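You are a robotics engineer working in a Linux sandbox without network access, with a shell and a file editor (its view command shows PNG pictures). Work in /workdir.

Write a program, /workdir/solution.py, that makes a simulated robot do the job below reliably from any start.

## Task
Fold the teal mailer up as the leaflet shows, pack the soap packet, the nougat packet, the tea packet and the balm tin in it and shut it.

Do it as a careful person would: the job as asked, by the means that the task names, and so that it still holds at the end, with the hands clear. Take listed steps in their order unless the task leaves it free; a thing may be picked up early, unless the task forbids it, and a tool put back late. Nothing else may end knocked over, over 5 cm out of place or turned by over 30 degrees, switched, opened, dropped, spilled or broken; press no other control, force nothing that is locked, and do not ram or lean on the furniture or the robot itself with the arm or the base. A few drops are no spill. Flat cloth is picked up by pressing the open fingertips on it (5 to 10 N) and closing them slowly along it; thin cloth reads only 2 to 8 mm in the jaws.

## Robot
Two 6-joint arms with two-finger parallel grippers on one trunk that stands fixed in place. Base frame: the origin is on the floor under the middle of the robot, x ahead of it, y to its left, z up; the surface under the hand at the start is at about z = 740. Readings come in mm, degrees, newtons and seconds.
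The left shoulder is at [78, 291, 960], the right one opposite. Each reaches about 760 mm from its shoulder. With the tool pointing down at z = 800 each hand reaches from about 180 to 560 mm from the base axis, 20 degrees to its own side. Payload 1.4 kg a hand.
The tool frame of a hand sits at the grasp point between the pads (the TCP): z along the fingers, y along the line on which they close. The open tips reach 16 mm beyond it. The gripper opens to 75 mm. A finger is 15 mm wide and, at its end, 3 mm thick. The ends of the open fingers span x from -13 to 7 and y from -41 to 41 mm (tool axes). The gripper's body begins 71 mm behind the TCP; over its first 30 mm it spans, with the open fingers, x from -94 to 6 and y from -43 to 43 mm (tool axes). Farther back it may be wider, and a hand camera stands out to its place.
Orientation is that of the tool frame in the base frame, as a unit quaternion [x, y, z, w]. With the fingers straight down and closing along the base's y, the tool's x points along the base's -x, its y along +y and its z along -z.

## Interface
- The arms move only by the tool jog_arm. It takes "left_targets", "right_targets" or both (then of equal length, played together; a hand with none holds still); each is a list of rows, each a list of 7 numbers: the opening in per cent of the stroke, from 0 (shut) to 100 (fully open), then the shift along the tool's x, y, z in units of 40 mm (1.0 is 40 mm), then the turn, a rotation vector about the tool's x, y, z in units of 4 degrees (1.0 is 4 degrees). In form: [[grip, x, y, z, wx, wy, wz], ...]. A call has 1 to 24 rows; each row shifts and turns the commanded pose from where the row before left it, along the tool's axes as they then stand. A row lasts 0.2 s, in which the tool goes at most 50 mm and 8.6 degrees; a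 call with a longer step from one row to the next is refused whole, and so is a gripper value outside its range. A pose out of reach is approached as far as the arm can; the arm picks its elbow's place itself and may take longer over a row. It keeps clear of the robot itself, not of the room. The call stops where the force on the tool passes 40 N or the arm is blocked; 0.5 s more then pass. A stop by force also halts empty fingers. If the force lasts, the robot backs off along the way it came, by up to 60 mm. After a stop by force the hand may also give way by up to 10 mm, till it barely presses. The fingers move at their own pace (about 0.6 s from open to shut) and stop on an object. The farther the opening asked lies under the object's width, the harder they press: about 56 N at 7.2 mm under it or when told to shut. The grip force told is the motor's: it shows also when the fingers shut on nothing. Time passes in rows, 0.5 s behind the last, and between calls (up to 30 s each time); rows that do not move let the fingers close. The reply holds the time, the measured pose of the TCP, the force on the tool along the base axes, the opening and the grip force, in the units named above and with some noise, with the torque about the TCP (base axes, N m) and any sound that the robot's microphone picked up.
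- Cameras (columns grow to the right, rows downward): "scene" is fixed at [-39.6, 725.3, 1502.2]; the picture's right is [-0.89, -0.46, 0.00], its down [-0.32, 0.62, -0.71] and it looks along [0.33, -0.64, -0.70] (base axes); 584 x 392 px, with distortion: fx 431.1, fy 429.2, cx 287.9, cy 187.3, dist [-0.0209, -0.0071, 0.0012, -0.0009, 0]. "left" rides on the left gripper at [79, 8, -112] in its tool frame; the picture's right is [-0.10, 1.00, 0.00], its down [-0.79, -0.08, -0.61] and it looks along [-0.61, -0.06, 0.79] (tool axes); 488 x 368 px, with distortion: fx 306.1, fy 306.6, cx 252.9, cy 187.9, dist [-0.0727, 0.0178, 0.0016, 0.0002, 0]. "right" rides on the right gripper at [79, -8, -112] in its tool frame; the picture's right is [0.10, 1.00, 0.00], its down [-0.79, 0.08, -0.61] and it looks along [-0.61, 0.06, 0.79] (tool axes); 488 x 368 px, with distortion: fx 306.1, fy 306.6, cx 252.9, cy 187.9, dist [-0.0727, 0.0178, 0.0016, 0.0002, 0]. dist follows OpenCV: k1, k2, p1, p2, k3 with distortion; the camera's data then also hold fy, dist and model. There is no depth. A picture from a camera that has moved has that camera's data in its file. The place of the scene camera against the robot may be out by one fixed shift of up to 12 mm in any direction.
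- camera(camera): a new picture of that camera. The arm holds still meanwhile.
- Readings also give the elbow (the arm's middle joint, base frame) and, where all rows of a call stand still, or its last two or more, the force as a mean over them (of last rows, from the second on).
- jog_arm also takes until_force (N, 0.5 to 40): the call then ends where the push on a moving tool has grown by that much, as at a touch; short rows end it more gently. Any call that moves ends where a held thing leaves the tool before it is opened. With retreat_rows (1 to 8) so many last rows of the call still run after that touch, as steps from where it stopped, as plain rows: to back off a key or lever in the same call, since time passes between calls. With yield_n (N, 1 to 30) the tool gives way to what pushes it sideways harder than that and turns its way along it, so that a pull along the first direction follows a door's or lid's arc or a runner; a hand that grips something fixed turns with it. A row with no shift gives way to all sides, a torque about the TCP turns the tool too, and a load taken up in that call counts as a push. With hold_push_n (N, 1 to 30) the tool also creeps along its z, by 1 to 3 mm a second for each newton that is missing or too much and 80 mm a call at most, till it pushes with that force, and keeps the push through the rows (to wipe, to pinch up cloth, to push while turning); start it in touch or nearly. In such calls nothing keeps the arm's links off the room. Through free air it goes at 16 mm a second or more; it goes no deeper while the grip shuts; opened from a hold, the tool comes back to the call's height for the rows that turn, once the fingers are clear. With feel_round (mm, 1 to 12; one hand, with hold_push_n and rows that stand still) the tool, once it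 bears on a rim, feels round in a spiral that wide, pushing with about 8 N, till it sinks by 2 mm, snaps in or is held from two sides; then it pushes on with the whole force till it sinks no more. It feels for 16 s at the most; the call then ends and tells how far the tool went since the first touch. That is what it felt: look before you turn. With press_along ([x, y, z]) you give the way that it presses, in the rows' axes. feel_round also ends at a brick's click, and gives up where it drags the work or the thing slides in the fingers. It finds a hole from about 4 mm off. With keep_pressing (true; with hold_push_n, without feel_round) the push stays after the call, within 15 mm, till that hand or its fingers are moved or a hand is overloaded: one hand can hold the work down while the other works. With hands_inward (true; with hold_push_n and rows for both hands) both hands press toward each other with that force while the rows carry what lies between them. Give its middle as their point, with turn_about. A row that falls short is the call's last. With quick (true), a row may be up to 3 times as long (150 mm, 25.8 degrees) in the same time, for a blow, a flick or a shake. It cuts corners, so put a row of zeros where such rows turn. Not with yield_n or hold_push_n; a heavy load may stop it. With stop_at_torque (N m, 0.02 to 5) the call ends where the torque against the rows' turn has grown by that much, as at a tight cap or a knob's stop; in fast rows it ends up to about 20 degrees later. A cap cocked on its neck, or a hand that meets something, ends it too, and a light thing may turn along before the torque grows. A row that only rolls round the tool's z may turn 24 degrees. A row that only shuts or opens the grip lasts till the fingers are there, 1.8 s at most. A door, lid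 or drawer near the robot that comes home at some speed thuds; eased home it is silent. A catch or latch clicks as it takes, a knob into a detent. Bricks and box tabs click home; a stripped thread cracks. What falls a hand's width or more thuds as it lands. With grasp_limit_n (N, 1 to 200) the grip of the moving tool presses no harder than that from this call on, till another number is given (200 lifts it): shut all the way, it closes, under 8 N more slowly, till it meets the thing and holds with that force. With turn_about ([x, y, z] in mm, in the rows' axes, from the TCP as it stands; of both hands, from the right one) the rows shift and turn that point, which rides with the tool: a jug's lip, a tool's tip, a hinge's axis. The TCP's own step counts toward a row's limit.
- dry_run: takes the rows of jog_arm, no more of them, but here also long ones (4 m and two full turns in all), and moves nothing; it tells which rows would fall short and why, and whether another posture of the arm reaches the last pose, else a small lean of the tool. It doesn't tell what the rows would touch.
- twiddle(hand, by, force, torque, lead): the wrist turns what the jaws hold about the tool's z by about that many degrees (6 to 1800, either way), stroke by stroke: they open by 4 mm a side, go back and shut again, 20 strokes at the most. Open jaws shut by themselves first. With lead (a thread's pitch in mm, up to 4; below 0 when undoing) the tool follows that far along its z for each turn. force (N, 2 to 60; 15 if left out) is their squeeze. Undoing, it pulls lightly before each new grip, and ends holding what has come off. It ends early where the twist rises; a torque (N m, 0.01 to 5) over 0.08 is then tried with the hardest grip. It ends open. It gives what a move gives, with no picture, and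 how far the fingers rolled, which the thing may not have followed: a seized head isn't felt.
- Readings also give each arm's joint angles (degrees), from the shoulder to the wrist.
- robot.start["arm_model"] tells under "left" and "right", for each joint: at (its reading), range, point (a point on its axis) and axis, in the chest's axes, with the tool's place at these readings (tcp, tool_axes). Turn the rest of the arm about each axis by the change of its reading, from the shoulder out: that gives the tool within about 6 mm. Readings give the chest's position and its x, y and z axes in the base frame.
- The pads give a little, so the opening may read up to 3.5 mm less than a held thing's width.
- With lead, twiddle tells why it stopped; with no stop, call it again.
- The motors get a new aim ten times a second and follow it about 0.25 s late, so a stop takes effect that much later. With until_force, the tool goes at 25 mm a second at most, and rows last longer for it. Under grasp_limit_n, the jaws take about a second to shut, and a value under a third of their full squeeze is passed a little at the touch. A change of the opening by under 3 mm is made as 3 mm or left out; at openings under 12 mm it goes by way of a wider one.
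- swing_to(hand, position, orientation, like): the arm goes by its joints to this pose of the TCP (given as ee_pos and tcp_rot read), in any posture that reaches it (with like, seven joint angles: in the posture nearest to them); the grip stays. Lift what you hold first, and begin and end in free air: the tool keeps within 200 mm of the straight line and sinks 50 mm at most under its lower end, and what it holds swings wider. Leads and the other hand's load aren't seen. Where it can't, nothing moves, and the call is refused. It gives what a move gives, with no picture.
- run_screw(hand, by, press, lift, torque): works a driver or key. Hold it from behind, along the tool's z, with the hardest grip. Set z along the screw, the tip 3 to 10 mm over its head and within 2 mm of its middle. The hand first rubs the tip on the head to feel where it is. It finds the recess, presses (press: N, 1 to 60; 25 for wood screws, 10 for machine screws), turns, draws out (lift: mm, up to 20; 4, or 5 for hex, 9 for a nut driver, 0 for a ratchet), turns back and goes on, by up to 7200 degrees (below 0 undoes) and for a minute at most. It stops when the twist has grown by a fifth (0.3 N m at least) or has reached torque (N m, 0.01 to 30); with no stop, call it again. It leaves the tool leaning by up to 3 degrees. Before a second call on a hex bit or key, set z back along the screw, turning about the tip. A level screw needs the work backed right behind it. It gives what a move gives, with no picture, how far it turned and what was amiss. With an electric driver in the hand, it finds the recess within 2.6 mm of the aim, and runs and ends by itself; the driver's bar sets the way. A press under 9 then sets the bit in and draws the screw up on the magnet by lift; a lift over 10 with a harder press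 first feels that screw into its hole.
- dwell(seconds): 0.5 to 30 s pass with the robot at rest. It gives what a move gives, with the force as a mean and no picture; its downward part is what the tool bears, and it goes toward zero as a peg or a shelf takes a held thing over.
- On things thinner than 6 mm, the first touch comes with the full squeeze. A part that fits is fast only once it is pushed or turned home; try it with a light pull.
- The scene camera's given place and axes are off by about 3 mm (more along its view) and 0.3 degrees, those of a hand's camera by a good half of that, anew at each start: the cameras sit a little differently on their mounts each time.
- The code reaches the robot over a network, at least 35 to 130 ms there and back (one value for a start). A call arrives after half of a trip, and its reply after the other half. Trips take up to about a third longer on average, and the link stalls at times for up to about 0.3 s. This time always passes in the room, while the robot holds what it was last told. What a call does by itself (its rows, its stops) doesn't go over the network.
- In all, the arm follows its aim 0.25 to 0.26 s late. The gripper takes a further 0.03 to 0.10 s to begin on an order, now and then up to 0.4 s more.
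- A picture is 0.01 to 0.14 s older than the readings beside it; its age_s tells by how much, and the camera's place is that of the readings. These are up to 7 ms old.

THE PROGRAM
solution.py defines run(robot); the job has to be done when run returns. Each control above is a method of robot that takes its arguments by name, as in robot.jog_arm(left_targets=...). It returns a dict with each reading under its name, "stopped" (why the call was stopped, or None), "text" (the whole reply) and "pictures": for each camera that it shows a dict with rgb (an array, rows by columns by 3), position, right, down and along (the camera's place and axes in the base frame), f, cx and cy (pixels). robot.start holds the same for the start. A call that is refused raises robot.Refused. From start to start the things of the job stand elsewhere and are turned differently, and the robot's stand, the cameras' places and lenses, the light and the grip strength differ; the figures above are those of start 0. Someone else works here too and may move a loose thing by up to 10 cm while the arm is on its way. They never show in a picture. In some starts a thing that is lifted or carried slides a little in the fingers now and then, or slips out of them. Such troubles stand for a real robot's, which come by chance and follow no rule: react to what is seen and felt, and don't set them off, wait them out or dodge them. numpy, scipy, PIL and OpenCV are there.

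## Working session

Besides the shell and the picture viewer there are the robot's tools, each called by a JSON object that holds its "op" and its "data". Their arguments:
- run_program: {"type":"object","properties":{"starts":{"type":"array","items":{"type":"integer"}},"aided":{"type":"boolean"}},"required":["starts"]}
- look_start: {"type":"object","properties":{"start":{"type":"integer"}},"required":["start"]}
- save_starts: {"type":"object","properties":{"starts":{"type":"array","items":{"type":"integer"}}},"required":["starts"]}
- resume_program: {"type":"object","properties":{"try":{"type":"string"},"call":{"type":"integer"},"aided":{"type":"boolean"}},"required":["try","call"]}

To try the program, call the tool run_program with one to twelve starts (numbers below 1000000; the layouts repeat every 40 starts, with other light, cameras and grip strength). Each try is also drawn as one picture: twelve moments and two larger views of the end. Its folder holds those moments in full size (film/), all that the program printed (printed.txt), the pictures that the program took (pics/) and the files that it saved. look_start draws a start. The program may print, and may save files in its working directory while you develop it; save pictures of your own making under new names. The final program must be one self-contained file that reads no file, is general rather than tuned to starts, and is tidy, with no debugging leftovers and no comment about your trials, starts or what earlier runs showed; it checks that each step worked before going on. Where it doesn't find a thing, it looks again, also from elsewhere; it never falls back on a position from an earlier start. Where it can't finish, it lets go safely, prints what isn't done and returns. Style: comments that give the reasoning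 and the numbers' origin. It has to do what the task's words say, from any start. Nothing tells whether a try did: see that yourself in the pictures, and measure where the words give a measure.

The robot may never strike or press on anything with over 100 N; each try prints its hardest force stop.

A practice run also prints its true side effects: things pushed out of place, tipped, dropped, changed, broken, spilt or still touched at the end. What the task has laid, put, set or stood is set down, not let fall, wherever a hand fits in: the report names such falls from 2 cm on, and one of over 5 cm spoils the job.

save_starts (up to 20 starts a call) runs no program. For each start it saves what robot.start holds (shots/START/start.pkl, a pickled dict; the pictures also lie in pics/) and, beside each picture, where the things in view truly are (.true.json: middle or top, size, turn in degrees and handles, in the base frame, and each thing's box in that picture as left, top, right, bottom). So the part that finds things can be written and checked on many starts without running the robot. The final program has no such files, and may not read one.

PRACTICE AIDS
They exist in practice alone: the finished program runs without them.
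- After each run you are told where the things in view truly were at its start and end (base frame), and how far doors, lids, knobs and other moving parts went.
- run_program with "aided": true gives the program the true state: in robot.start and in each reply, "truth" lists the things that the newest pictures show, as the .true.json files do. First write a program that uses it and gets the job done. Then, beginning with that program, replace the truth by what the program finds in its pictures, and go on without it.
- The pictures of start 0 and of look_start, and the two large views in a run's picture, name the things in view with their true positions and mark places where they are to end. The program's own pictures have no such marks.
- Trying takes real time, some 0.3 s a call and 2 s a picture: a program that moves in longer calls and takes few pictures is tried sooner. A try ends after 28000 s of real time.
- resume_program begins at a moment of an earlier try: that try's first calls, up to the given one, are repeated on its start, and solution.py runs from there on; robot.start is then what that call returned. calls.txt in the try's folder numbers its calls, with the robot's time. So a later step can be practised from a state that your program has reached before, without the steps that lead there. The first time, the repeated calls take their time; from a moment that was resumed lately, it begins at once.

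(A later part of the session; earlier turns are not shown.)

```bash
cd /workdir && cat src/ea_table.py && cat src/j_job.py src/k_run.py
```

```text
# ------------------------------------------------- the table and the things

def cell_of(points):
    """The index of the map's cells under these points."""
    index = np.round((np.asarray(points, float)[..., :2] - GROUND[0, 0, :2]) / CELL).astype(int)
    return tuple(np.moveaxis(np.clip(index, 0, np.array(GROUND.shape[:2]) - 1), -1, 0))


def largest_part(mask):
    count, labels, stats, _ = cv2.connectedComponentsWithStats(mask.astype(np.uint8))
    return labels == 1 + np.argmax(stats[1:, cv2.CC_STAT_AREA]) if count > 1 else np.zeros(mask.shape, bool)


def convex(mask):
    filled = np.zeros(mask.shape, np.uint8)
    if mask.any():
        cv2.fillConvexPoly(filled, cv2.convexHull(cv2.findNonZero(mask.astype(np.uint8))), 1)
    return filled > 0


def best_rectangle(votes, middle):
    """The rectangle of the map round `middle` that gathers the most votes, and its turn against the robot."""
    def mask(x):
        near, far, right, left, yaw = x
        corners = [(-near, -right), (far, -right), (far, left), (-near, left)] @ rz(yaw)[:2, :2].T + middle[:2]
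        cells = np.round((corners - GROUND[0, 0, :2]) / CELL).astype(np.int32)
        return cv2.fillConvexPoly(np.zeros(votes.shape, np.uint8), cells[:, ::-1].copy(), 1) > 0

    def fit(yaw):
        x = np.array([80.0, 80, 400, 400, yaw])
        ranges = [np.arange(40, 500, 4)] * 2 + [np.arange(300, 900, 6)] * 2 + [yaw + np.arange(-12, 12, 0.5)]
        for _ in range(4):
            for i, values in enumerate(ranges):
                x[i] = max(values, key=lambda v: votes[mask(np.r_[x[:i], v, x[i + 1:]])].sum())
        return mask(x), x[4]

    return max((fit(yaw) for yaw in (0, 23, -23, 46, -46)), key=lambda found: votes[found[0]].sum())


# Tints, measured in the hands' pictures: of the leaflet's paper and of the four things.
WHITE, OLIVE, YELLOW, RED, PURPLE = np.array([(-0.22, 0.32), (-0.31, -0.2), (-0.04, -0.55), (0.58, 0.12), (0.12, 0.68)])


class Table:
    """Where the table's top is free to work on, and the colour of its wood in each hand's camera."""

    def __init__(self, views, middle):
        beside = (np.linalg.norm(GROUND - middle, axis=-1) < 380) & (GROUND[..., 0] > middle[0] - 80)
        self.chroma = {hand: np.median(np.concatenate(
            [v.sample(v.chroma, v.project(GROUND))[beside & (v.from_above(v.warm) > 0.99)]
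             for v in views if v.name == hand]), 0) for hand in HANDS}
        seen = sum(v.from_above(np.ones(v.clear.shape)) for v in views)

        def mostly(test, share):
            return sum(v.from_above(test(v)) for v in views) > np.maximum(0.5, share * seen)

        wood = mostly(lambda v: (np.linalg.norm(self.tint(v), axis=-1) < 0.12) & (v.bright > 40), 0.4)
        paper = mostly(lambda v: (np.linalg.norm(self.tint(v) - WHITE, axis=-1) < 0.15) & (v.bright > 130), 0.3)
        unknown = mostly(lambda v: v.teal, 0) | (seen < 0.5)
        self.top, self.yaw = best_rectangle(np.where(wood, 1.0, np.where(unknown, -0.05, -0.6)), middle)
        behind, aside, _ = np.moveaxis((GROUND - middle) @ rz(self.yaw), -1, 0)
        paper &= self.top & ~wood & (behind > 0) & (np.abs(aside) < 450)
        paper = cv2.morphologyEx(paper.astype(np.uint8), cv2.MORPH_OPEN, np.ones((2, 2)))
        self.leaflet = convex(largest_part(cv2.dilate(paper, np.ones((9, 9)))) & (paper > 0))
        self.to_edge = CELL * cv2.distanceTransform(np.pad(self.top, 1).astype(np.uint8), cv2.DIST_L2, 5)[1:-1, 1:-1]
        self.to_leaflet = CELL * cv2.distanceTransform((~self.leaflet).astype(np.uint8), cv2.DIST_L2, 5)
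        # The robot's shadow may hide the near edge, so things are sought a little beyond the top.
        self.about = (cv2.dilate(self.top.astype(np.uint8), np.ones((21, 5))) > 0) & ~self.leaflet
        # Straight ahead of the robot, the table is free between these two distances.
        ahead = np.abs(GROUND[0, :, 1]) < 150
        self.near = GROUND[self.top[:, ahead].argmax(0).max(), 0, 0]
        self.far = GROUND[..., 0][self.leaflet & ahead].min(initial=GROUND[..., 0][self.top].max())

    def tint(self, view):
        """Colours as they differ from the wood's, which takes out a camera's cast."""
        tint = view.chroma - self.chroma[view.name]
        # Overexposed yellow has its red clipped and would pass for olive, which is never so bright.
        tint[(view.bright > 235) & (tint @ unit(OLIVE + YELLOW) > 0.15)] = YELLOW
        return tint


class Thing:
    """One of the things to pack: an upright prism of one colour with print on it."""

    failed_grips = 0    # in a row

    def __init__(self, name, size, tint, round_=False):
        self.name, self.size, self.tint, self.round = name, size, tint, round_
        half = np.array(size[:2]) / 2
        angles = np.arange(0, 360, 22.5)
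        outline = half * (np.c_[cosd(angles), sind(angles)] if round_ else [(1, 1), (-1, 1), (-1, -1), (1, -1)])
        corners = np.array([(x, y, z * size[2]) for x, y in outline for z in (-0.5, 0.5)])
        # Its corners when it lies flat and, after a slip, stands on a side or an end, with the faces along y.
        postures = [corners @ rot.T for rot in (np.eye(3), rx(90), rx(90) @ rz(90))]
        self.postures = [p - UP * p[:, 2].min() for p in postures]
        self.place, self.on_edge = None, 0

    def turned_like(self, other):
        """Of the poses that look alike, the one nearest to another."""
        off = wrap(yaw_of(other) - yaw_of(self.place))
        return self.place @ pose(rot=rz(off if self.round else 180 * round(off / 180)))

    def distance(self, points):
        """How far points lie outside it, seen from above."""
        local = np.abs(apply(inv(self.place), points)[..., :2]) - np.array(self.size[:2]) / 2
        return np.linalg.norm(np.maximum(local, 0), axis=-1)

    def colour(self, table, view, glare=0.0):
        """Pixels that are at least half way from the wood's colour to its own,
        also where glare has turned both white by this share."""
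        tint, way = table.tint(view), unit(self.tint)
        tints = np.array([tint, (tint - glare * WHITE) / (1 - glare)])
        along, across = tints @ way, np.abs(tints @ (way[1], -way[0]))
        return ((along > 0.5 * np.linalg.norm(self.tint)) & (across < 0.03 + 0.35 * along)).any(0) & (view.bright > 25)

    def silhouette(self, table, view, near, glare):
        """The hull of its colour about a place; print inside it doesn't matter."""
        ring = [near + 62 * np.array([cosd(a), sind(a), 0]) + UP * z for a in range(0, 360, 30) for z in (0, 25)]
        own = self.colour(table, view, glare) & (view.cover([np.array(ring)]) & view.clear > 0)
        own = cv2.morphologyEx(own.astype(np.uint8), cv2.MORPH_OPEN, np.ones((2, 2)), anchor=(0, 0))
        own = np.roll(own, (1, 1), (0, 1))
        return convex(largest_part(cv2.dilate(own, np.ones((15, 15)))) & (own > 0))

    def spot(self, table, views, within, glare=0.0):
        """The cell of the table's map, among those `within`, where most of its colour is seen."""
        votes = sum(v.from_above(self.colour(table, v, glare), self.size[2] / 2) for v in views).astype(np.float32)
        # Only a patch of about its size counts, not a wide area such as the floor beyond the edge.
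        patches = cv2.GaussianBlur(votes, (0, 0), 4) - 2.5 * cv2.GaussianBlur(votes, (0, 0), 16)
        _, most, _, (column, row) = cv2.minMaxLoc(patches * within)
        return GROUND[row, column] if most > 0.05 else None

    def fit(self, table, view, within, glare, on_edge):
        """By what share its outline and its colour in a picture overlap at best, and its pose for that."""
        guess = self.spot(table, [view], within, glare)
        if guess is None:
            return 0.0, None
        hull = self.silhouette(table, view, guess, glare) & (view.clear > 0)
        fit = Silhouette([view], [hull * 2.0 - 1], lambda x: [apply(flat_pose(*x), self.postures[on_edge])])
        steps, yaws = ((1, 1, 0), (0,)) if self.round and not on_edge else ((1, 1, 1.5), (0, 45, 90, 135))
        starts = [fit.climb((*guess[:2], yaw), steps, (8, 4)) for yaw in yaws]
        x, _ = fit.climb(max(starts, key=lambda s: s[1])[0], steps, (2, 1, 0.4))
        cover = fit.covers(x)[0] & view.clear > 0
        return (cover & hull).sum() / max((cover | hull).sum(), 400), flat_pose(*x)


def things_to_pack():
    return [Thing("soap packet", (58, 40, 22), OLIVE), Thing("nougat packet", (72, 30, 20), YELLOW),
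            Thing("tea packet", (60, 44, 22), RED), Thing("balm tin", (45, 45, 22), PURPLE, round_=True)]
# ------------------------------------------------------------------ the job

# Hand poses (x, y on the hand's own side, z, heading, lean, direction of the lean) that differ
# enough in every joint to tell the joints' offsets apart, each with the blank in view.
CALIBRATION = [(300, 120, 930, -30, -10, -30), (330, 0, 860, -100, 0, 0), (400, 60, 840, 20, 10, 0),
               (330, 60, 830, -70, 25, -90), (260, 0, 850, -40, 15, 90), (420, -40, 870, -50, 20, -40)]


class Job(Shover):
    """The steps of the job, each with the check that it has worked."""

    # The creases that are untouched or locked. Left free, they would take up errors of the fit.
    fixed = frozenset(name for name in HINGES if name.split()[-1] in ("lid", "wing", "ear"))
    creased = ()    # the sides on which the wall's top has been creased

    def find_blank(self):
        """Search the whole table for the flat blank, first in the pictures that the last reply holds."""
        rig = self.rig
        views = [View(data, name) for name, data in rig.reading["pictures"].items()]
        for _ in range(4):
            if len(views) == 3:
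                self.box, share = search_blank(views)
                note('blank', self.box[:2, 3], round(yaw_of(self.box)), round(share, 2))
                if share > 0.5:
                    return
            self.park(*HANDS)
            views = [rig.look(h) for h in HANDS] + [rig.picture("scene")]
        raise Trouble("the flat mailer isn't to be seen")

    def calibrate(self):
        """Learn where the hands truly are, with the flat blank as the target."""
        rig = self.rig
        for _ in range(3):
            self.find_blank()
            self.stow(*HANDS)
            middle, sightings = apply(self.box, (0, 55, 0)), []
            for hand in HANDS:
                side = rig.arms[hand].side
                for x, y, z, heading, lean, toward in CALIBRATION:
                    wish = np.array([x + np.clip(middle[0] - 388, -20, 50), max(y + 0.7 * middle[1] * side, -70), z])
                    spots = (pose((wish + share * ((340, 200, z) - wish)) * (1, side, 1),
                                  hand_down(heading * side, lean, toward * side)) for share in np.arange(0, 1, 0.15))
                    spot = next((s for s in spots if rig.ease(hand, [s]) > 1), None)
                    if spot is not None:
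                        rig.travel({hand: spot}, {hand: STROKE})
                        view = rig.look(hand)
                        fit = fit_camera(view, inv(self.box) @ view.place)
                        if fit:
                            sightings.append((view, *fit))
                self.stow(hand)
            counts = [sum(s[0].name == hand for s in sightings) for hand in HANDS]
            if min(counts) >= 4:
                self.box, misfit = calibrate(rig, sightings, self.box)
                note('calibrated', counts, round(misfit, 2), self.box[:2, 3], round(yaw_of(self.box), 1))
                if misfit < 1.5:
                    return
            note('again', counts)
        raise Trouble("the hand cameras' pictures of the mailer don't agree")

    def see(self, *doubtful, hoped=None):
        """Measure the mailer's pose and angles, from either side and from either front corner.
        Angles that are only hoped for have to explain the pictures better than those known."""
        rig, views = self.rig, []
        middle = apply(self.box, (0, 50 * cosd(min(self.angles["back"], 90)), 20))
        for x, y in ((np.clip(middle[0], 380, 440), 220), (300, 190)):
            try:
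                rig.travel({h: gaze((x, y * rig.arms[h].side, 1010), middle) for h in HANDS},
                           {h: STROKE for h in HANDS})
            except Trouble as trouble:
                note('TROUBLE see', trouble)
                self.withdraw()
            views += [rig.look(h) for h in HANDS]
        before = self.box, dict(self.angles)
        self.fixed -= set(doubtful)
        guesses = [self.angles] + ([{**self.angles, **hoped}] if hoped else [])
        for radius in (0, 200):
            fits = [fit_mailer(views, self.box, guess, doubtful, self.fixed, radius) for guess in guesses]
            box, angles, (agreement, _) = max(fits, key=lambda fit: np.prod(fit[2]))
            # With the packed things and the shade inside, a true fit still has a mean vote of a half.
            if agreement > (0.35 if radius else 0.43):
                self.box, self.angles = box, angles
                seen(self, views, before, doubtful, agreement)
                return
            note('LOST', agreement)
            views.append(rig.picture("scene"))
        raise Trouble("the mailer isn't to be seen where it was")

    def fold(self, name, least, step, tries=4):
        """Repeat a step until a crease is seen to stay folded by so many degrees."""
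        def attempt():
            step()
            self.angles[name] = max(self.angles[name], least + 8)
            self.misses += 1

        self.misses = 0
        self.persist(f"the {name} won't stay folded", attempt, lambda: self.angles[name] > least,
                     lambda: self.see(name), tries)

    def prise_up(self, name, step):
        """Repeat a prising until the flap has stayed between the fingers to the end of the roll, or is seen
        to stand high enough for a finger to get under it. A try that slips gives the next a better hold."""
        kept = []

        def attempt():
            kept.append(step())
            self.angles[name] = max(self.angles[name], 22.0 if kept[-1] else 10.0)

        self.persist(f"the {name} flap won't lift off the table", attempt,
                     lambda: any(kept) or self.angles[name] > 21, lambda: self.see(name), tries=6)

    def lid_hand(self):
        """The hand on the side that the lid is on, or that the mailer has to be turned away from."""
        return LEFT if self.box[1, 1] > 0 else RIGHT

    def stand_back_wall(self):
        """The front wall is prised now too, while the blank lies across the table and a hand can get at it."""
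        hand = self.lid_hand()
        if self.angles["back"] < 20:
            self.prise_up("front", lambda: self.prise_front(other(hand)))
            self.prise_up("tuck", lambda: self.prise_tuck(hand))
        self.fold("back", 72, lambda: self.back_wall(hand))

    def face_robot(self):
        """Have the mailer stand where every later step is in reach of its hand."""
        # The arms manage all of them between 430 and 460 mm ahead and within 20 mm of the middle.
        goal = flat_pose(np.clip(self.table.far - 125, 438, 445), 0, -90)

        def in_place():
            x, y, _ = self.box[:3, 3] - goal[:3, 3]
            return -10 < x < 13 and abs(y) < 20 and abs(yaw_of(self.box) + 90) < 4.5

        def step():
            if self.angles["front"] > 60:
                hand = LEFT if self.box[1, 3] > 0 else RIGHT
                self.stow(other(hand))
                self.take_front(hand, shifted(goal, (-3, 0, 0)))
                self.let_go(hand)
            else:
                self.stow(other(self.lid_hand()))
                self.carry(self.lid_hand(), goal)

        self.persist("the mailer won't stand facing the robot", step, in_place, self.see)

    def stand_front_wall(self):
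        """The side flaps are prised first, as the standing front wall would be in the gripper's way."""
        for hand in HANDS:
            self.face_robot()
            self.prise_up(hand + " inner", lambda: self.prise_side(hand))
        self.face_robot()
        self.fold("front", 70, lambda: self.front_wall(LEFT))

    def fold_ears(self):
        for hand in HANDS:
            ears = {f"{hand} back ear": 1, f"{hand} front ear": -1}

            def step():
                self.face_robot()
                self.pin(other(hand))
                self.stand_by(hand, rolled_hand(52, 0, 160), 0)
                for name, end in ears.items():
                    if self.angles[name] < 60:
                        self.angles[name] = 78.0 if self.ear(hand, end) else 15.0
                self.stand_by(hand, rolled_hand(52, 0, 160), 0)
                self.unpin(other(hand))

            self.persist(f"the {hand} ears won't stay folded", step,
                         lambda: min(self.angles[name] for name in ears) >= 60, lambda: self.see(*ears))

    def stand_outer_walls(self):
        for hand in (RIGHT, LEFT):
            def step():
                self.stand_by(hand, rolled_hand(54, 32), 0)
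                self.pin(LEFT) if hand == RIGHT else self.pin_upright(RIGHT)
                self.outer_wall(hand)
                self.stand_by(hand, rolled_hand(54, 32), 0)
                self.unpin(LEFT) if hand == RIGHT else self.lift_off(RIGHT)

            self.face_robot()
            self.fold(hand + " outer", 30, step)

    def hold_upright(self, holder):
        """Hold the mailer down with its long walls upright; a locked side wall keeps them so by itself."""
        if holder + " outer" in self.fixed:
            return self.seat(holder)
        self.pin_upright(other(holder))
        self.square(holder)
        self.lift_off(other(holder))

    def stand_wall_again(self, hand):
        """As the long walls come upright, their ears may lay an outer wall down again."""
        self.face_robot()
        self.hold_upright(other(hand))
        self.free_outer(hand)
        self.stand_by(hand, rolled_hand(54, 32), 27)
        self.outer_wall(hand)
        self.stand_by(hand, rolled_hand(54, 32), 0)
        self.lift_off(other(hand))

    def lock_side_wall(self, hand):
        """Fold an inner wall down until its tabs hold, which shows in the outer wall staying upright."""
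        parts = [f"{hand} {part}" for part in ("outer", "top", "inner", "front ear", "back ear")] + ["front", "back"]

        def step():
            self.fold(hand + " outer", 25, lambda: self.stand_wall_again(hand))
            self.face_robot()
            self.hold_upright(other(hand))
            if hand not in self.creased:
                self.crease_top(hand)
                self.creased += (hand,)
            self.inner_wall(hand)
            # These are the angles to which the wall springs back if its tabs don't hold.
            self.angles.update(zip(parts, (50.0, 40.0, 70.0)))
            for _ in range(7):
                if self.draw_tabs(hand):
                    break
            self.leave_wall(hand)
            self.seat(hand)
            self.lift_off(other(hand))
            self.lift_off(hand)

        def look():
            self.see(*sorted({"left outer", "right outer"} - self.fixed), hoped=dict.fromkeys(parts, 90.0))

        self.persist(f"the {hand} side wall won't lock", step, lambda: self.angles[hand + " outer"] > 84, look, tries=4)
        self.angles.update(dict.fromkeys(parts, 89.5))
        self.fixed = self.fixed - {"lid"} | set(parts)

    def lock_side_walls(self):
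        self.lock_side_wall(RIGHT)
        self.lock_side_wall(LEFT)

    def pack_all(self):
        """Pack the back row first, and go on until all four things are seen in the tray."""
        things = sorted(self.things, key=lambda t: list(SLOTS).index(t.name))
        packed = set()

        def step():
            for thing in things:
                if thing.name not in packed:
                    self.face_robot()
                    self.pack(thing)
                    self.see()

        def all_in():
            self.face_robot()
            packed.clear()
            packed.update(self.look_inside())
            return len(packed) == len(things)

        self.persist("not all things are in the mailer", step, all_in, self.see, tries=6)

    def fold_wings(self):
        for hand in (RIGHT, LEFT):
            def step():
                self.hold_front(other(hand))
                self.wing(hand)
                self.let_go(other(hand))

            self.face_robot()
            self.fold(hand + " wing", 84, step)

    def close_lid(self):
        def bend_tuck():
            self.face_robot()
            self.hold_front(RIGHT)
            self.tuck(LEFT)
            self.let_go(RIGHT)

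        def shut():
            self.face_robot()
            self.shut(LEFT)

        self.fold("tuck", 50, bend_tuck)
        self.fold("lid", 81, shut)
        heights = [np.inf]
        # A shut lid's top is 60 mm high, and a tip that presses reads some millimetres lower than it is, as the
        # arm gives. So a reading of 60 or more means that the lid stands proud.
        self.persist("the lid won't go home", lambda: heights.append(self.press_home(LEFT)),
                     lambda: heights[-1] < 60 and self.angles["lid"] > 85, lambda: self.see("lid"), tries=3)
def run(robot):
    """Do the job; if a step can't be done, let go and tell what is left."""
    job = Job(Rig(robot))
    steps = [("find the mailer", job.calibrate),
             ("move the things out of the way", job.clear_table),
             ("lay the blank ready", job.line_up),
             ("measure it again", job.calibrate),
             ("stand the back wall up", job.stand_back_wall),
             ("stand the front wall up", job.stand_front_wall),
             ("fold the ears in", job.fold_ears),
             ("stand the outer side walls up", job.stand_outer_walls),
             ("lock the inner walls", job.lock_side_walls),
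             ("pack the four things", job.pack_all),
             ("fold the lid's wings", job.fold_wings),
             ("shut the lid", job.close_lid)]
    for index, (_, step) in enumerate(steps):
        # Each step skips what is done already, so after a new look it can be begun a second time.
        for again in (False, True):
            try:
                if again and any(job.angles.values()):
                    job.see()
                step()
                break
            except Exception as fault:      # whatever has gone wrong, the hands have to let go
                why = str(fault)
                job.withdraw()
        else:
            print(f"Stopped because {why}. Not done: {', '.join(what for what, _ in steps[index:])}.")
            return
    print("The mailer is folded, packed and shut.")
```

```bash
cd /workdir && cat src/b_arm.py
```

```text
# -------------------------------------------------------------------- arms

JOINTS = [0, 1, 3, 4, 5, 6]     # the third of the seven listed joints is a fixed dummy
TIP = 16.0                      # the fingertips reach this far beyond the TCP
STROKE = 75.0
# Degrees by which each joint yields per N m of gravity load without its motor
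# noticing, and rough link masses (kg) for that load; both fitted to camera measurements.
SAG = np.array([0.0, 0.06, 0.12, 0.7, 0.5, 0.0])
MASSES = (1.2, 1.0, 0.45, 0.4, 0.9)
# The motors hold their aim like springs (N m per radian, from force against lag).
STIFFNESS = np.array([80.0, 80.0, 80.0, 11.0, 10.0, 10.0])
FLEX = 0.6                      # mm a newton by which links and gears give unseen by the motors
# Corners of the gripper's body and the hand camera (tool frame).
HULL = np.array([(x, y, z) for x in (-94, 6) for y in (-43, 43) for z in (-71, -101)] + [(95, 0, -112)]
                + [(-44 + x, y, -170) for x, y in ((34, 0), (-34, 0), (0, 34), (0, -34))], float)
# The robot's own collision check, as dry_run shows it: balls on the hand (x, y, z, radius) keep out of the
# plate that carries the arms (its front, side and top) and out of each arm's foot (its radius and top).
BALLS = np.array([(x, y * side, z, radius) for side in (-1, 1) for x, y, z, radius in (
    (-78, 28, -84, 23), (-10, 39, -53, 39), (91, 13, -119, 17), (-8, 34, -6, 31), (-80, 47, -60, 30),
    (-44, 0, -170, 34))], float)
PLATE, FOOT = np.array([150.0, 422.0, 851.0]), np.array([48.0, 985.0])


def jog_rows(poses, opening):
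    """The rows that lead from each commanded pose to the next, in the robot's units."""
    steps = [inv(a) @ b for a, b in zip(poses, poses[1:])]
    grip = float(np.clip(100 * opening / STROKE, 0, 100))
    return [[grip, *(s[:3, 3] / 40).tolist(), *(rotvec(s[:3, :3]) / 4).tolist()] for s in steps]


class Arm:
    """Kinematics of one arm, with the joint offsets that put its readings right."""

    def __init__(self, start, hand):
        model = start["arm_model"][hand]
        chest = np.array(start["chest position"], float)
        self.hand = hand
        self.side = 1 if hand == LEFT else -1
        self.rest = np.array(model["at"], float)[JOINTS]
        self.low, self.high = np.array(model["range"], float)[JOINTS].T
        self.least = np.maximum(self.low, (-360, -360, 24, -360, -360, -360))   # the elbow is straight at 14
        self.points = np.array(model["point"], float)[JOINTS] + chest
        self.axes = np.array([unit(a) for a in np.array(model["axis"])[JOINTS]])
        tool = Rotation.from_matrix(np.array(model["tool_axes"]).T).as_matrix()
        self.tool = pose(np.array(model["tcp"]) + chest, tool)
        self.offsets = np.zeros(6)
        self.mount = np.eye(4)      # error of the camera's seat on the hand

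    def chain(self, q):
        """Tool pose, and a point and the axis of each joint, at joint angles q."""
        rot, shift = np.eye(3), np.zeros(3)
        points, axes = np.empty((6, 3)), np.empty((6, 3))
        for i in range(6):
            points[i], axes[i] = rot @ self.points[i] + shift, rot @ self.axes[i]
            rot = rot @ turn(self.axes[i], q[i] - self.rest[i])
            shift = points[i] - rot @ self.points[i]
        return pose(shift, rot) @ self.tool, points, axes

    def forward(self, q):
        return self.chain(q)[0]

    def solve(self, target, q):
        """Joint angles nearest to q for a tool pose, and the miss in mm (1 degree counts 3.5 mm)."""
        q = np.array(q, float)
        for _ in range(40):
            tool, points, axes = self.chain(q)
            spin = np.radians(rotvec(target[:3, :3] @ tool[:3, :3].T))
            miss = np.r_[target[:3, 3] - tool[:3, 3], 200 * spin]
            if np.linalg.norm(miss) < 0.05:
                break
            jac = np.vstack([np.cross(axes, tool[:3, 3] - points).T, 200 * axes.T])
            step = np.degrees(np.linalg.solve(jac.T @ jac + 25 * np.eye(6), jac.T @ miss))
            q = np.clip(q + step * min(1, 20 / np.abs(step).max()), self.low, self.high)
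        return q, np.linalg.norm(miss)

    def sag(self, q):
        """Degrees by which the joints yield to the arm's own weight."""
        tool, points, axes = self.chain(q)
        centres = [(points[1] + points[2]) / 2, (points[2] + points[3]) / 2, points[3], points[4],
                   apply(tool, (-40, 0, -110))]
        torque = np.zeros(6)
        for centre, mass, carried_by in zip(centres, MASSES, (2, 3, 3, 4, 6)):
            moment = np.cross(centre - points[:carried_by], (0, 0, -9.81e-3 * mass))
            torque[:carried_by] += (moment * axes[:carried_by]).sum(1)
        return SAG * torque

    def error(self, q):
        """The rigid motion that takes the pose read at q to the true one."""
        return self.forward(q + self.offsets + self.sag(q)) @ inv(self.forward(q))

    def give(self, q, push):
        """Degrees by which the joints lag their aim while the tool exerts `push`: a force in the
        base frame, at the fingertips or at the place along the jaws' line that a fourth number gives."""
        tool, points, axes = self.chain(q)
        at = apply(tool, (0, push[3] if len(push) > 3 else 0, TIP))
        torque = np.cross(axes, at - points) @ push[:3] / 1000
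        return np.degrees(torque / STIFFNESS)

    def yielding(self, q, way, jaw=0.0):
        """By how much (mm, base frame) the fingertip lags its aim for each newton that it pushes this way."""
        tip = (0, jaw, TIP)
        return apply(self.forward(q + self.give(q, (*way, jaw))), tip) - apply(self.forward(q), tip) + FLEX * way

    def command_for(self, target, q, push=None):
        """The pose to ask for so that the tool truly comes to `target` and pushes there with the
        force `push`; the joint angles asked; the miss."""
        bias = self.offsets + self.sag(q)
        true_q, miss = self.solve(target, q + bias)
        q = true_q - self.offsets - self.sag(true_q - bias)
        if push is not None:
            q = q + self.give(q, push)
        asked = np.clip(q, self.least + 0.5, self.high - 0.5)
        return self.forward(asked), asked, miss + 2 * np.abs(asked - q).sum()

    def posture(self, target):
        """Joint angles for a true pose, whatever the arm's present ones; None if out of reach."""
        bearing = np.degrees(np.arctan2(target[1, 3] - self.points[0, 1], target[0, 3] - self.points[0, 0]))
        for roll in (0, -80, 80):
            _, q, miss = self.command_for(target, np.array([-bearing, 40, 85, 45, 90, roll]))
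            if miss < 0.5:
                return q
        return None

    def clearance(self, command):
        """How far (mm) the hand is from the robot's body."""
        x, y, z = apply(command, BALLS[:, :3]).T
        radius = np.hypot(x - self.points[0, 0], y - self.points[0, 1])
        beyond = (np.c_[x, np.abs(y), z] - PLATE, np.c_[radius, z] - FOOT)
        return min((np.linalg.norm(np.maximum(b, 0), axis=1) - BALLS[:, 3]).min() for b in beyond)

    def margin(self, q):
        """Degrees left to the nearest joint limit."""
        return min((q - self.least).min(), (self.high - q).min())


class Rig:
    """The robot's controls in terms of true tool poses."""

    carrying = False    # whether a hand holds one of the things
    clicks = 0          # how many have been heard so far
    stop = ""           # why the last move was stopped

    def __init__(self, robot):
        self.robot = robot
        self.reading = robot.start
        self.arms = {h: Arm(robot.start, h) for h in HANDS}
        self.command = {h: self.read_pose(h) for h in HANDS}
        self.opening = {h: self.reading[h + "_opening"] for h in HANDS}
        self.aim = {h: self.where(h) for h in HANDS}

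    def read_pose(self, hand):
        rot = Rotation.from_quat(self.reading[hand + "_tcp_rot"]).as_matrix()
        return pose(self.reading[hand + "_ee_pos"], rot)

    def joints(self, hand):
        return np.array(self.reading[hand + "_joint angles"], float)[JOINTS]

    def where(self, hand):
        """The tool's true pose."""
        return self.arms[hand].error(self.joints(hand)) @ self.read_pose(hand)

    def force(self, hand):
        return np.array(self.reading[hand + "_force"], float)

    def gap(self, hand):
        return self.reading[hand + "_opening"]

    @staticmethod
    def steps(first, waypoints, pace=40.0, spin=7.5):
        """One pose a row along straight legs; a row may take 50 mm and 8.6 degrees at the most."""
        rows = []
        for point in waypoints:
            distance, angle = apart(first, point)
            count = max(1, int(np.ceil(max(distance / pace, angle / spin) - 1e-6)))
            rows += [blend(first, point, (i + 1) / count) for i in range(count)]
            first = point
        return rows

    def trace(self, hand, rows, q=None, pushes=None, room=8.0, slack=0.5):
        """Commands and joint angles for true poses, or None where the arm would miss
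        one by more than `slack` or have less than `room` to the robot's body."""
        arm = self.arms[hand]
        q = self.joints(hand) if q is None else q
        commands, angles = [], []
        for i, row in enumerate(rows):
            command, q, miss = arm.command_for(row, q, None if pushes is None else pushes[min(i, len(pushes) - 1)])
            if miss > slack or arm.clearance(command) < room:
                return None
            commands.append(command)
            angles.append(q)
        return commands, angles

    def play(self, paths, openings=None, pushes=None, **options):
        """Run true poses, one a row, for one hand or both. False if the call was stopped."""
        count = max(len(p) for p in paths.values())
        plan = {}
        for hand, path in paths.items():
            path = list(path) + [path[-1]] * (count - len(path))
            # Paths are checked strictly when they are chosen; here a near miss is better than giving up.
            traced = self.trace(hand, path, pushes=(pushes or {}).get(hand), room=-6, slack=7)
            if traced is None:
                raise Trouble(f"the {hand} arm can't reach where it has to go")
            gaps = list(np.atleast_1d((openings or {}).get(hand, self.opening[hand])))
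            plan[hand] = list(zip(path, traced[0], gaps + [gaps[-1]] * (count - len(gaps))))
        done = 0
        while done < count:
            rows, ends, command = {hand: [] for hand in plan}, [], dict(self.command)
            for i in range(done, count):
                # A change of push moves the command too, which can make a row longer than allowed.
                parts = max(len(self.steps(command[h], [plan[h][i][1]], 49, 8.4)) for h in plan)
                if len(ends) + parts > 24:
                    break
                ends += [i] * parts
                for hand in plan:
                    marks = [blend(command[hand], plan[hand][i][1], k / parts) for k in range(parts + 1)]
                    rows[hand] += jog_rows(marks, plan[hand][i][2])
                    command[hand] = marks[-1]
            try:
                self.reading = self.robot.jog_arm(**{h + "_targets": r for h, r in rows.items()}, **options)
            except self.robot.Refused as refusal:
                raise Trouble(f"a move was refused: {refusal}") from None
            self.clicks += sum(line.count("click") for line in self.reading["text"].splitlines() if "heard" in line)
            done = ends[-1] + 1
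            for hand in plan:
                self.aim[hand], self.command[hand], self.opening[hand] = plan[hand][done - 1]
            self.stop = why = self.reading["stopped"] or ""
            if why or "out of reach" in self.reading["text"]:
                # A springy flap that touches both fingers and gives way counts as a lost hold.
                row = re.search(r"row (\d+)", why)
                harmless = "left the tool" in why and not self.carrying
                # A stop sets the commands of both hands back to poses that aren't told.
                for hand in sorted(HANDS, key=lambda h: h in plan):
                    if hand in plan or not harmless:
                        self.command[hand], self.aim[hand] = self.read_pose(hand), self.where(hand)
                    self.restate(hand)
                if not harmless:
                    return False
                if row:
                    done = max(ends[min(int(row[1]), len(ends)) - 1], ends[0] + (ends[0] < count - 1))
        return True

    def restate(self, hand):
        """Rows only tell changes; swing_to is the one control that sets a command outright."""
        command = self.command[hand]
        with suppress(self.robot.Refused):
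            self.reading = self.robot.swing_to(hand=hand, position=command[:3, 3].tolist(),
                                               orientation=Rotation.from_matrix(command[:3, :3]).as_quat().tolist(),
                                               like=list(self.reading[hand + "_joint angles"]))

    def move(self, hand, *waypoints, pace=40.0, spin=7.5, opening=None, **options):
        """Go straight through waypoints at so many mm and degrees a row."""
        rows = self.steps(self.aim[hand], waypoints, pace, spin)
        return self.play({hand: rows}, None if opening is None else {hand: opening}, **options)

    def ease(self, hand, waypoints, pushes=None):
        """The least joint margin along these poses; -1 if the arm can't take them all."""
        q = self.arms[hand].posture(waypoints[0])
        traced = None if q is None else self.trace(hand, waypoints, q, pushes)
        return -1 if traced is None else min(self.arms[hand].margin(q) for q in traced[1])

    def route(self, hand, goal):
        """Rows to a pose in free air. The position goes straight, but the turn follows the joints,
        since the shortest turn may lie beyond the wrist's range."""
        arm, start = self.arms[hand], self.aim[hand]
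        first, last = self.joints(hand), arm.posture(goal)
        if last is None:
            raise Trouble(f"the {hand} arm can't reach where it has to go")
        count = int(max(np.abs(last - first).max() / 6.5, apart(start, goal)[0] / 36, apart(start, goal)[1] / 6.5)) + 1
        shares = np.arange(1, count + 1) / count
        swung = [arm.error(q) @ arm.forward(q) for q in first + shares[:, None] * (last - first)]
        straight = [pose(blend(start, goal, s)[:3, 3], t[:3, :3]) for s, t in zip(shares, swung)]
        swung = [shifted(t, (0, 0, max(0, s[2, 3] - t[2, 3]))) for s, t in zip(straight, swung)]
        # Close to the robot's body the way has to bow out.
        for bow in (0, 30, 60):
            for rows in (straight, swung):
                rows = [shifted(row, (bow * min(1, 2 * sind(180 * s)), 0, 0)) for s, row in zip(shares, rows)]
                if self.trace(hand, rows, room=3) is not None:
                    return rows
        return swung

    def allows(self, hand, poses):
        """Whether the robot's own check, which knows the shape of its body, lets a hand travel
        to the first of these poses and go on through the others."""
        traced = self.trace(hand, self.route(hand, poses[0]) + poses[1:], room=0)
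        if traced is None:
            return False
        commands = traced[0][::-1][::len(traced[0]) // 24 + 1][::-1]
        with suppress(self.robot.Refused):
            rows = jog_rows([self.command[hand], *commands], STROKE)
            return "fall short" not in self.robot.dry_run(**{hand + "_targets": rows})["text"]
        return False

    def travel(self, goals, openings=None):
        """Go to poses in free air. A row that falls a little short, close to the robot's body, does no harm."""
        for _ in range(3):
            if self.play({h: self.route(h, goal) for h, goal in goals.items()}, openings):
                return
            if self.stop:
                break
        raise Trouble("an arm was stopped on its way")

    def settle(self, hand, target, rounds=2, most=25.0):
        """Make up for the lag that friction and load leave between the aim and the hand."""
        for _ in range(rounds):
            lag = apply(target, (0, 0, TIP)) - apply(self.where(hand), (0, 0, TIP))
            lead = self.aim[hand][:3, 3] + lag - target[:3, 3]
            if np.linalg.norm(lag) < 1.2 or np.linalg.norm(lead) > most:
                break
            self.play({hand: [shifted(self.aim[hand], lag)] * 2})

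    def drive(self, hand, marks, force, most, jaw=0.0):
        """Go through close (pose, direction) marks against a flap that resists along those directions.
        The arm gives 2 to 11 mm a newton, so each step is led by the force that the last lag showed.
        Gives the last push, and the share of the marks that were reached."""
        arm, tip = self.arms[hand], (0, jaw, TIP)
        for reached, (mark, way) in enumerate(list(marks) + [marks[-1]]):
            for _ in range(5):
                push, target = force * way, shifted(mark, way * force * FLEX)
                if not self.play({hand: self.steps(self.aim[hand], [target], 12)}, pushes={hand: [(*push, jaw)]}):
                    raise Trouble("a flap is stuck")
                soft = arm.yielding(self.joints(hand), way, jaw)
                lag = apply(target, tip) - apply(self.where(hand), tip)
                if DEBUG: note('d%.1f' % force, *lag.round().astype(int), end=' ')
                force = float(np.clip(force + lag @ soft / (soft @ soft + 2), 0, most))
                if lag @ way < 6:
                    break
            else:
                break
        return push, reached / len(marks)

    def track(self, hand, marks, most=45.0):
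        """Go through close (pose, opening) marks under a load whose direction isn't known:
        the lag that is left at each mark is added to the lead of the next aim."""
        lead = np.zeros(3)
        for mark, opening in marks:
            for _ in range(4):
                # Should the flap slip away, the hand must not strike the table.
                lead[2] = max(lead[2], TABLE - 6 - apply(mark, (0, 0, TIP))[2])
                rows = self.steps(self.aim[hand], [shifted(mark, lead)], 8, 4)
                if not self.play({hand: rows}, {hand: np.linspace(self.opening[hand], opening, len(rows) + 1)[1:]}):
                    raise Trouble("a flap is stuck")
                lag = apply(mark, (0, 0, TIP)) - apply(self.where(hand), (0, 0, TIP))
                if DEBUG: note('t', *lag.round().astype(int), end=' ')
                lead = lead + 0.9 * lag
                lead *= most / max(most, np.linalg.norm(lead))
                if np.linalg.norm(lag) < 4.5:
                    break
            if DEBUG: note('lead', lead.round())

    def back_off(self, hand, waypoints, push, pace=15.0):
        """Leave a loaded pose, dropping the push over the first rows."""
        rows = self.steps(self.aim[hand], waypoints, pace)
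        self.play({hand: rows}, pushes={hand: [push * share for share in (0.75, 0.5, 0.25, 0)]})

    def loosen(self, hand):
        """Open the jaws by 20 mm wherever the hand is."""
        self.opening[hand] = min(self.gap(hand) + 20, STROKE)
        with suppress(self.robot.Refused):
            rows = jog_rows([self.command[hand]] * 5, self.opening[hand])
            self.reading = self.robot.jog_arm(**{hand + "_targets": rows}, grasp_limit_n=200)

    def grip(self, hand, opening, **options):
        return self.play({hand: [self.aim[hand]]}, {hand: opening}, **options)

    def picture(self, camera):
        """A new view; that of a hand is placed by the calibration."""
        view = View(self.robot.camera(camera=camera)["pictures"][camera], camera)
        if camera in HANDS:
            view.q, view.tool = self.joints(camera), self.read_pose(camera)
            view.seat = inv(view.tool) @ view.place
            view.place = self.where(camera) @ view.seat @ self.arms[camera].mount
            view.hide(self.where(camera), self.gap(camera))
        return view

    def look(self, hand):
        """A hand's picture once the arm has come to rest, as a picture is older than the readings."""
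        self.reading = self.robot.dwell(seconds=0.5)
        return self.picture(hand)
```

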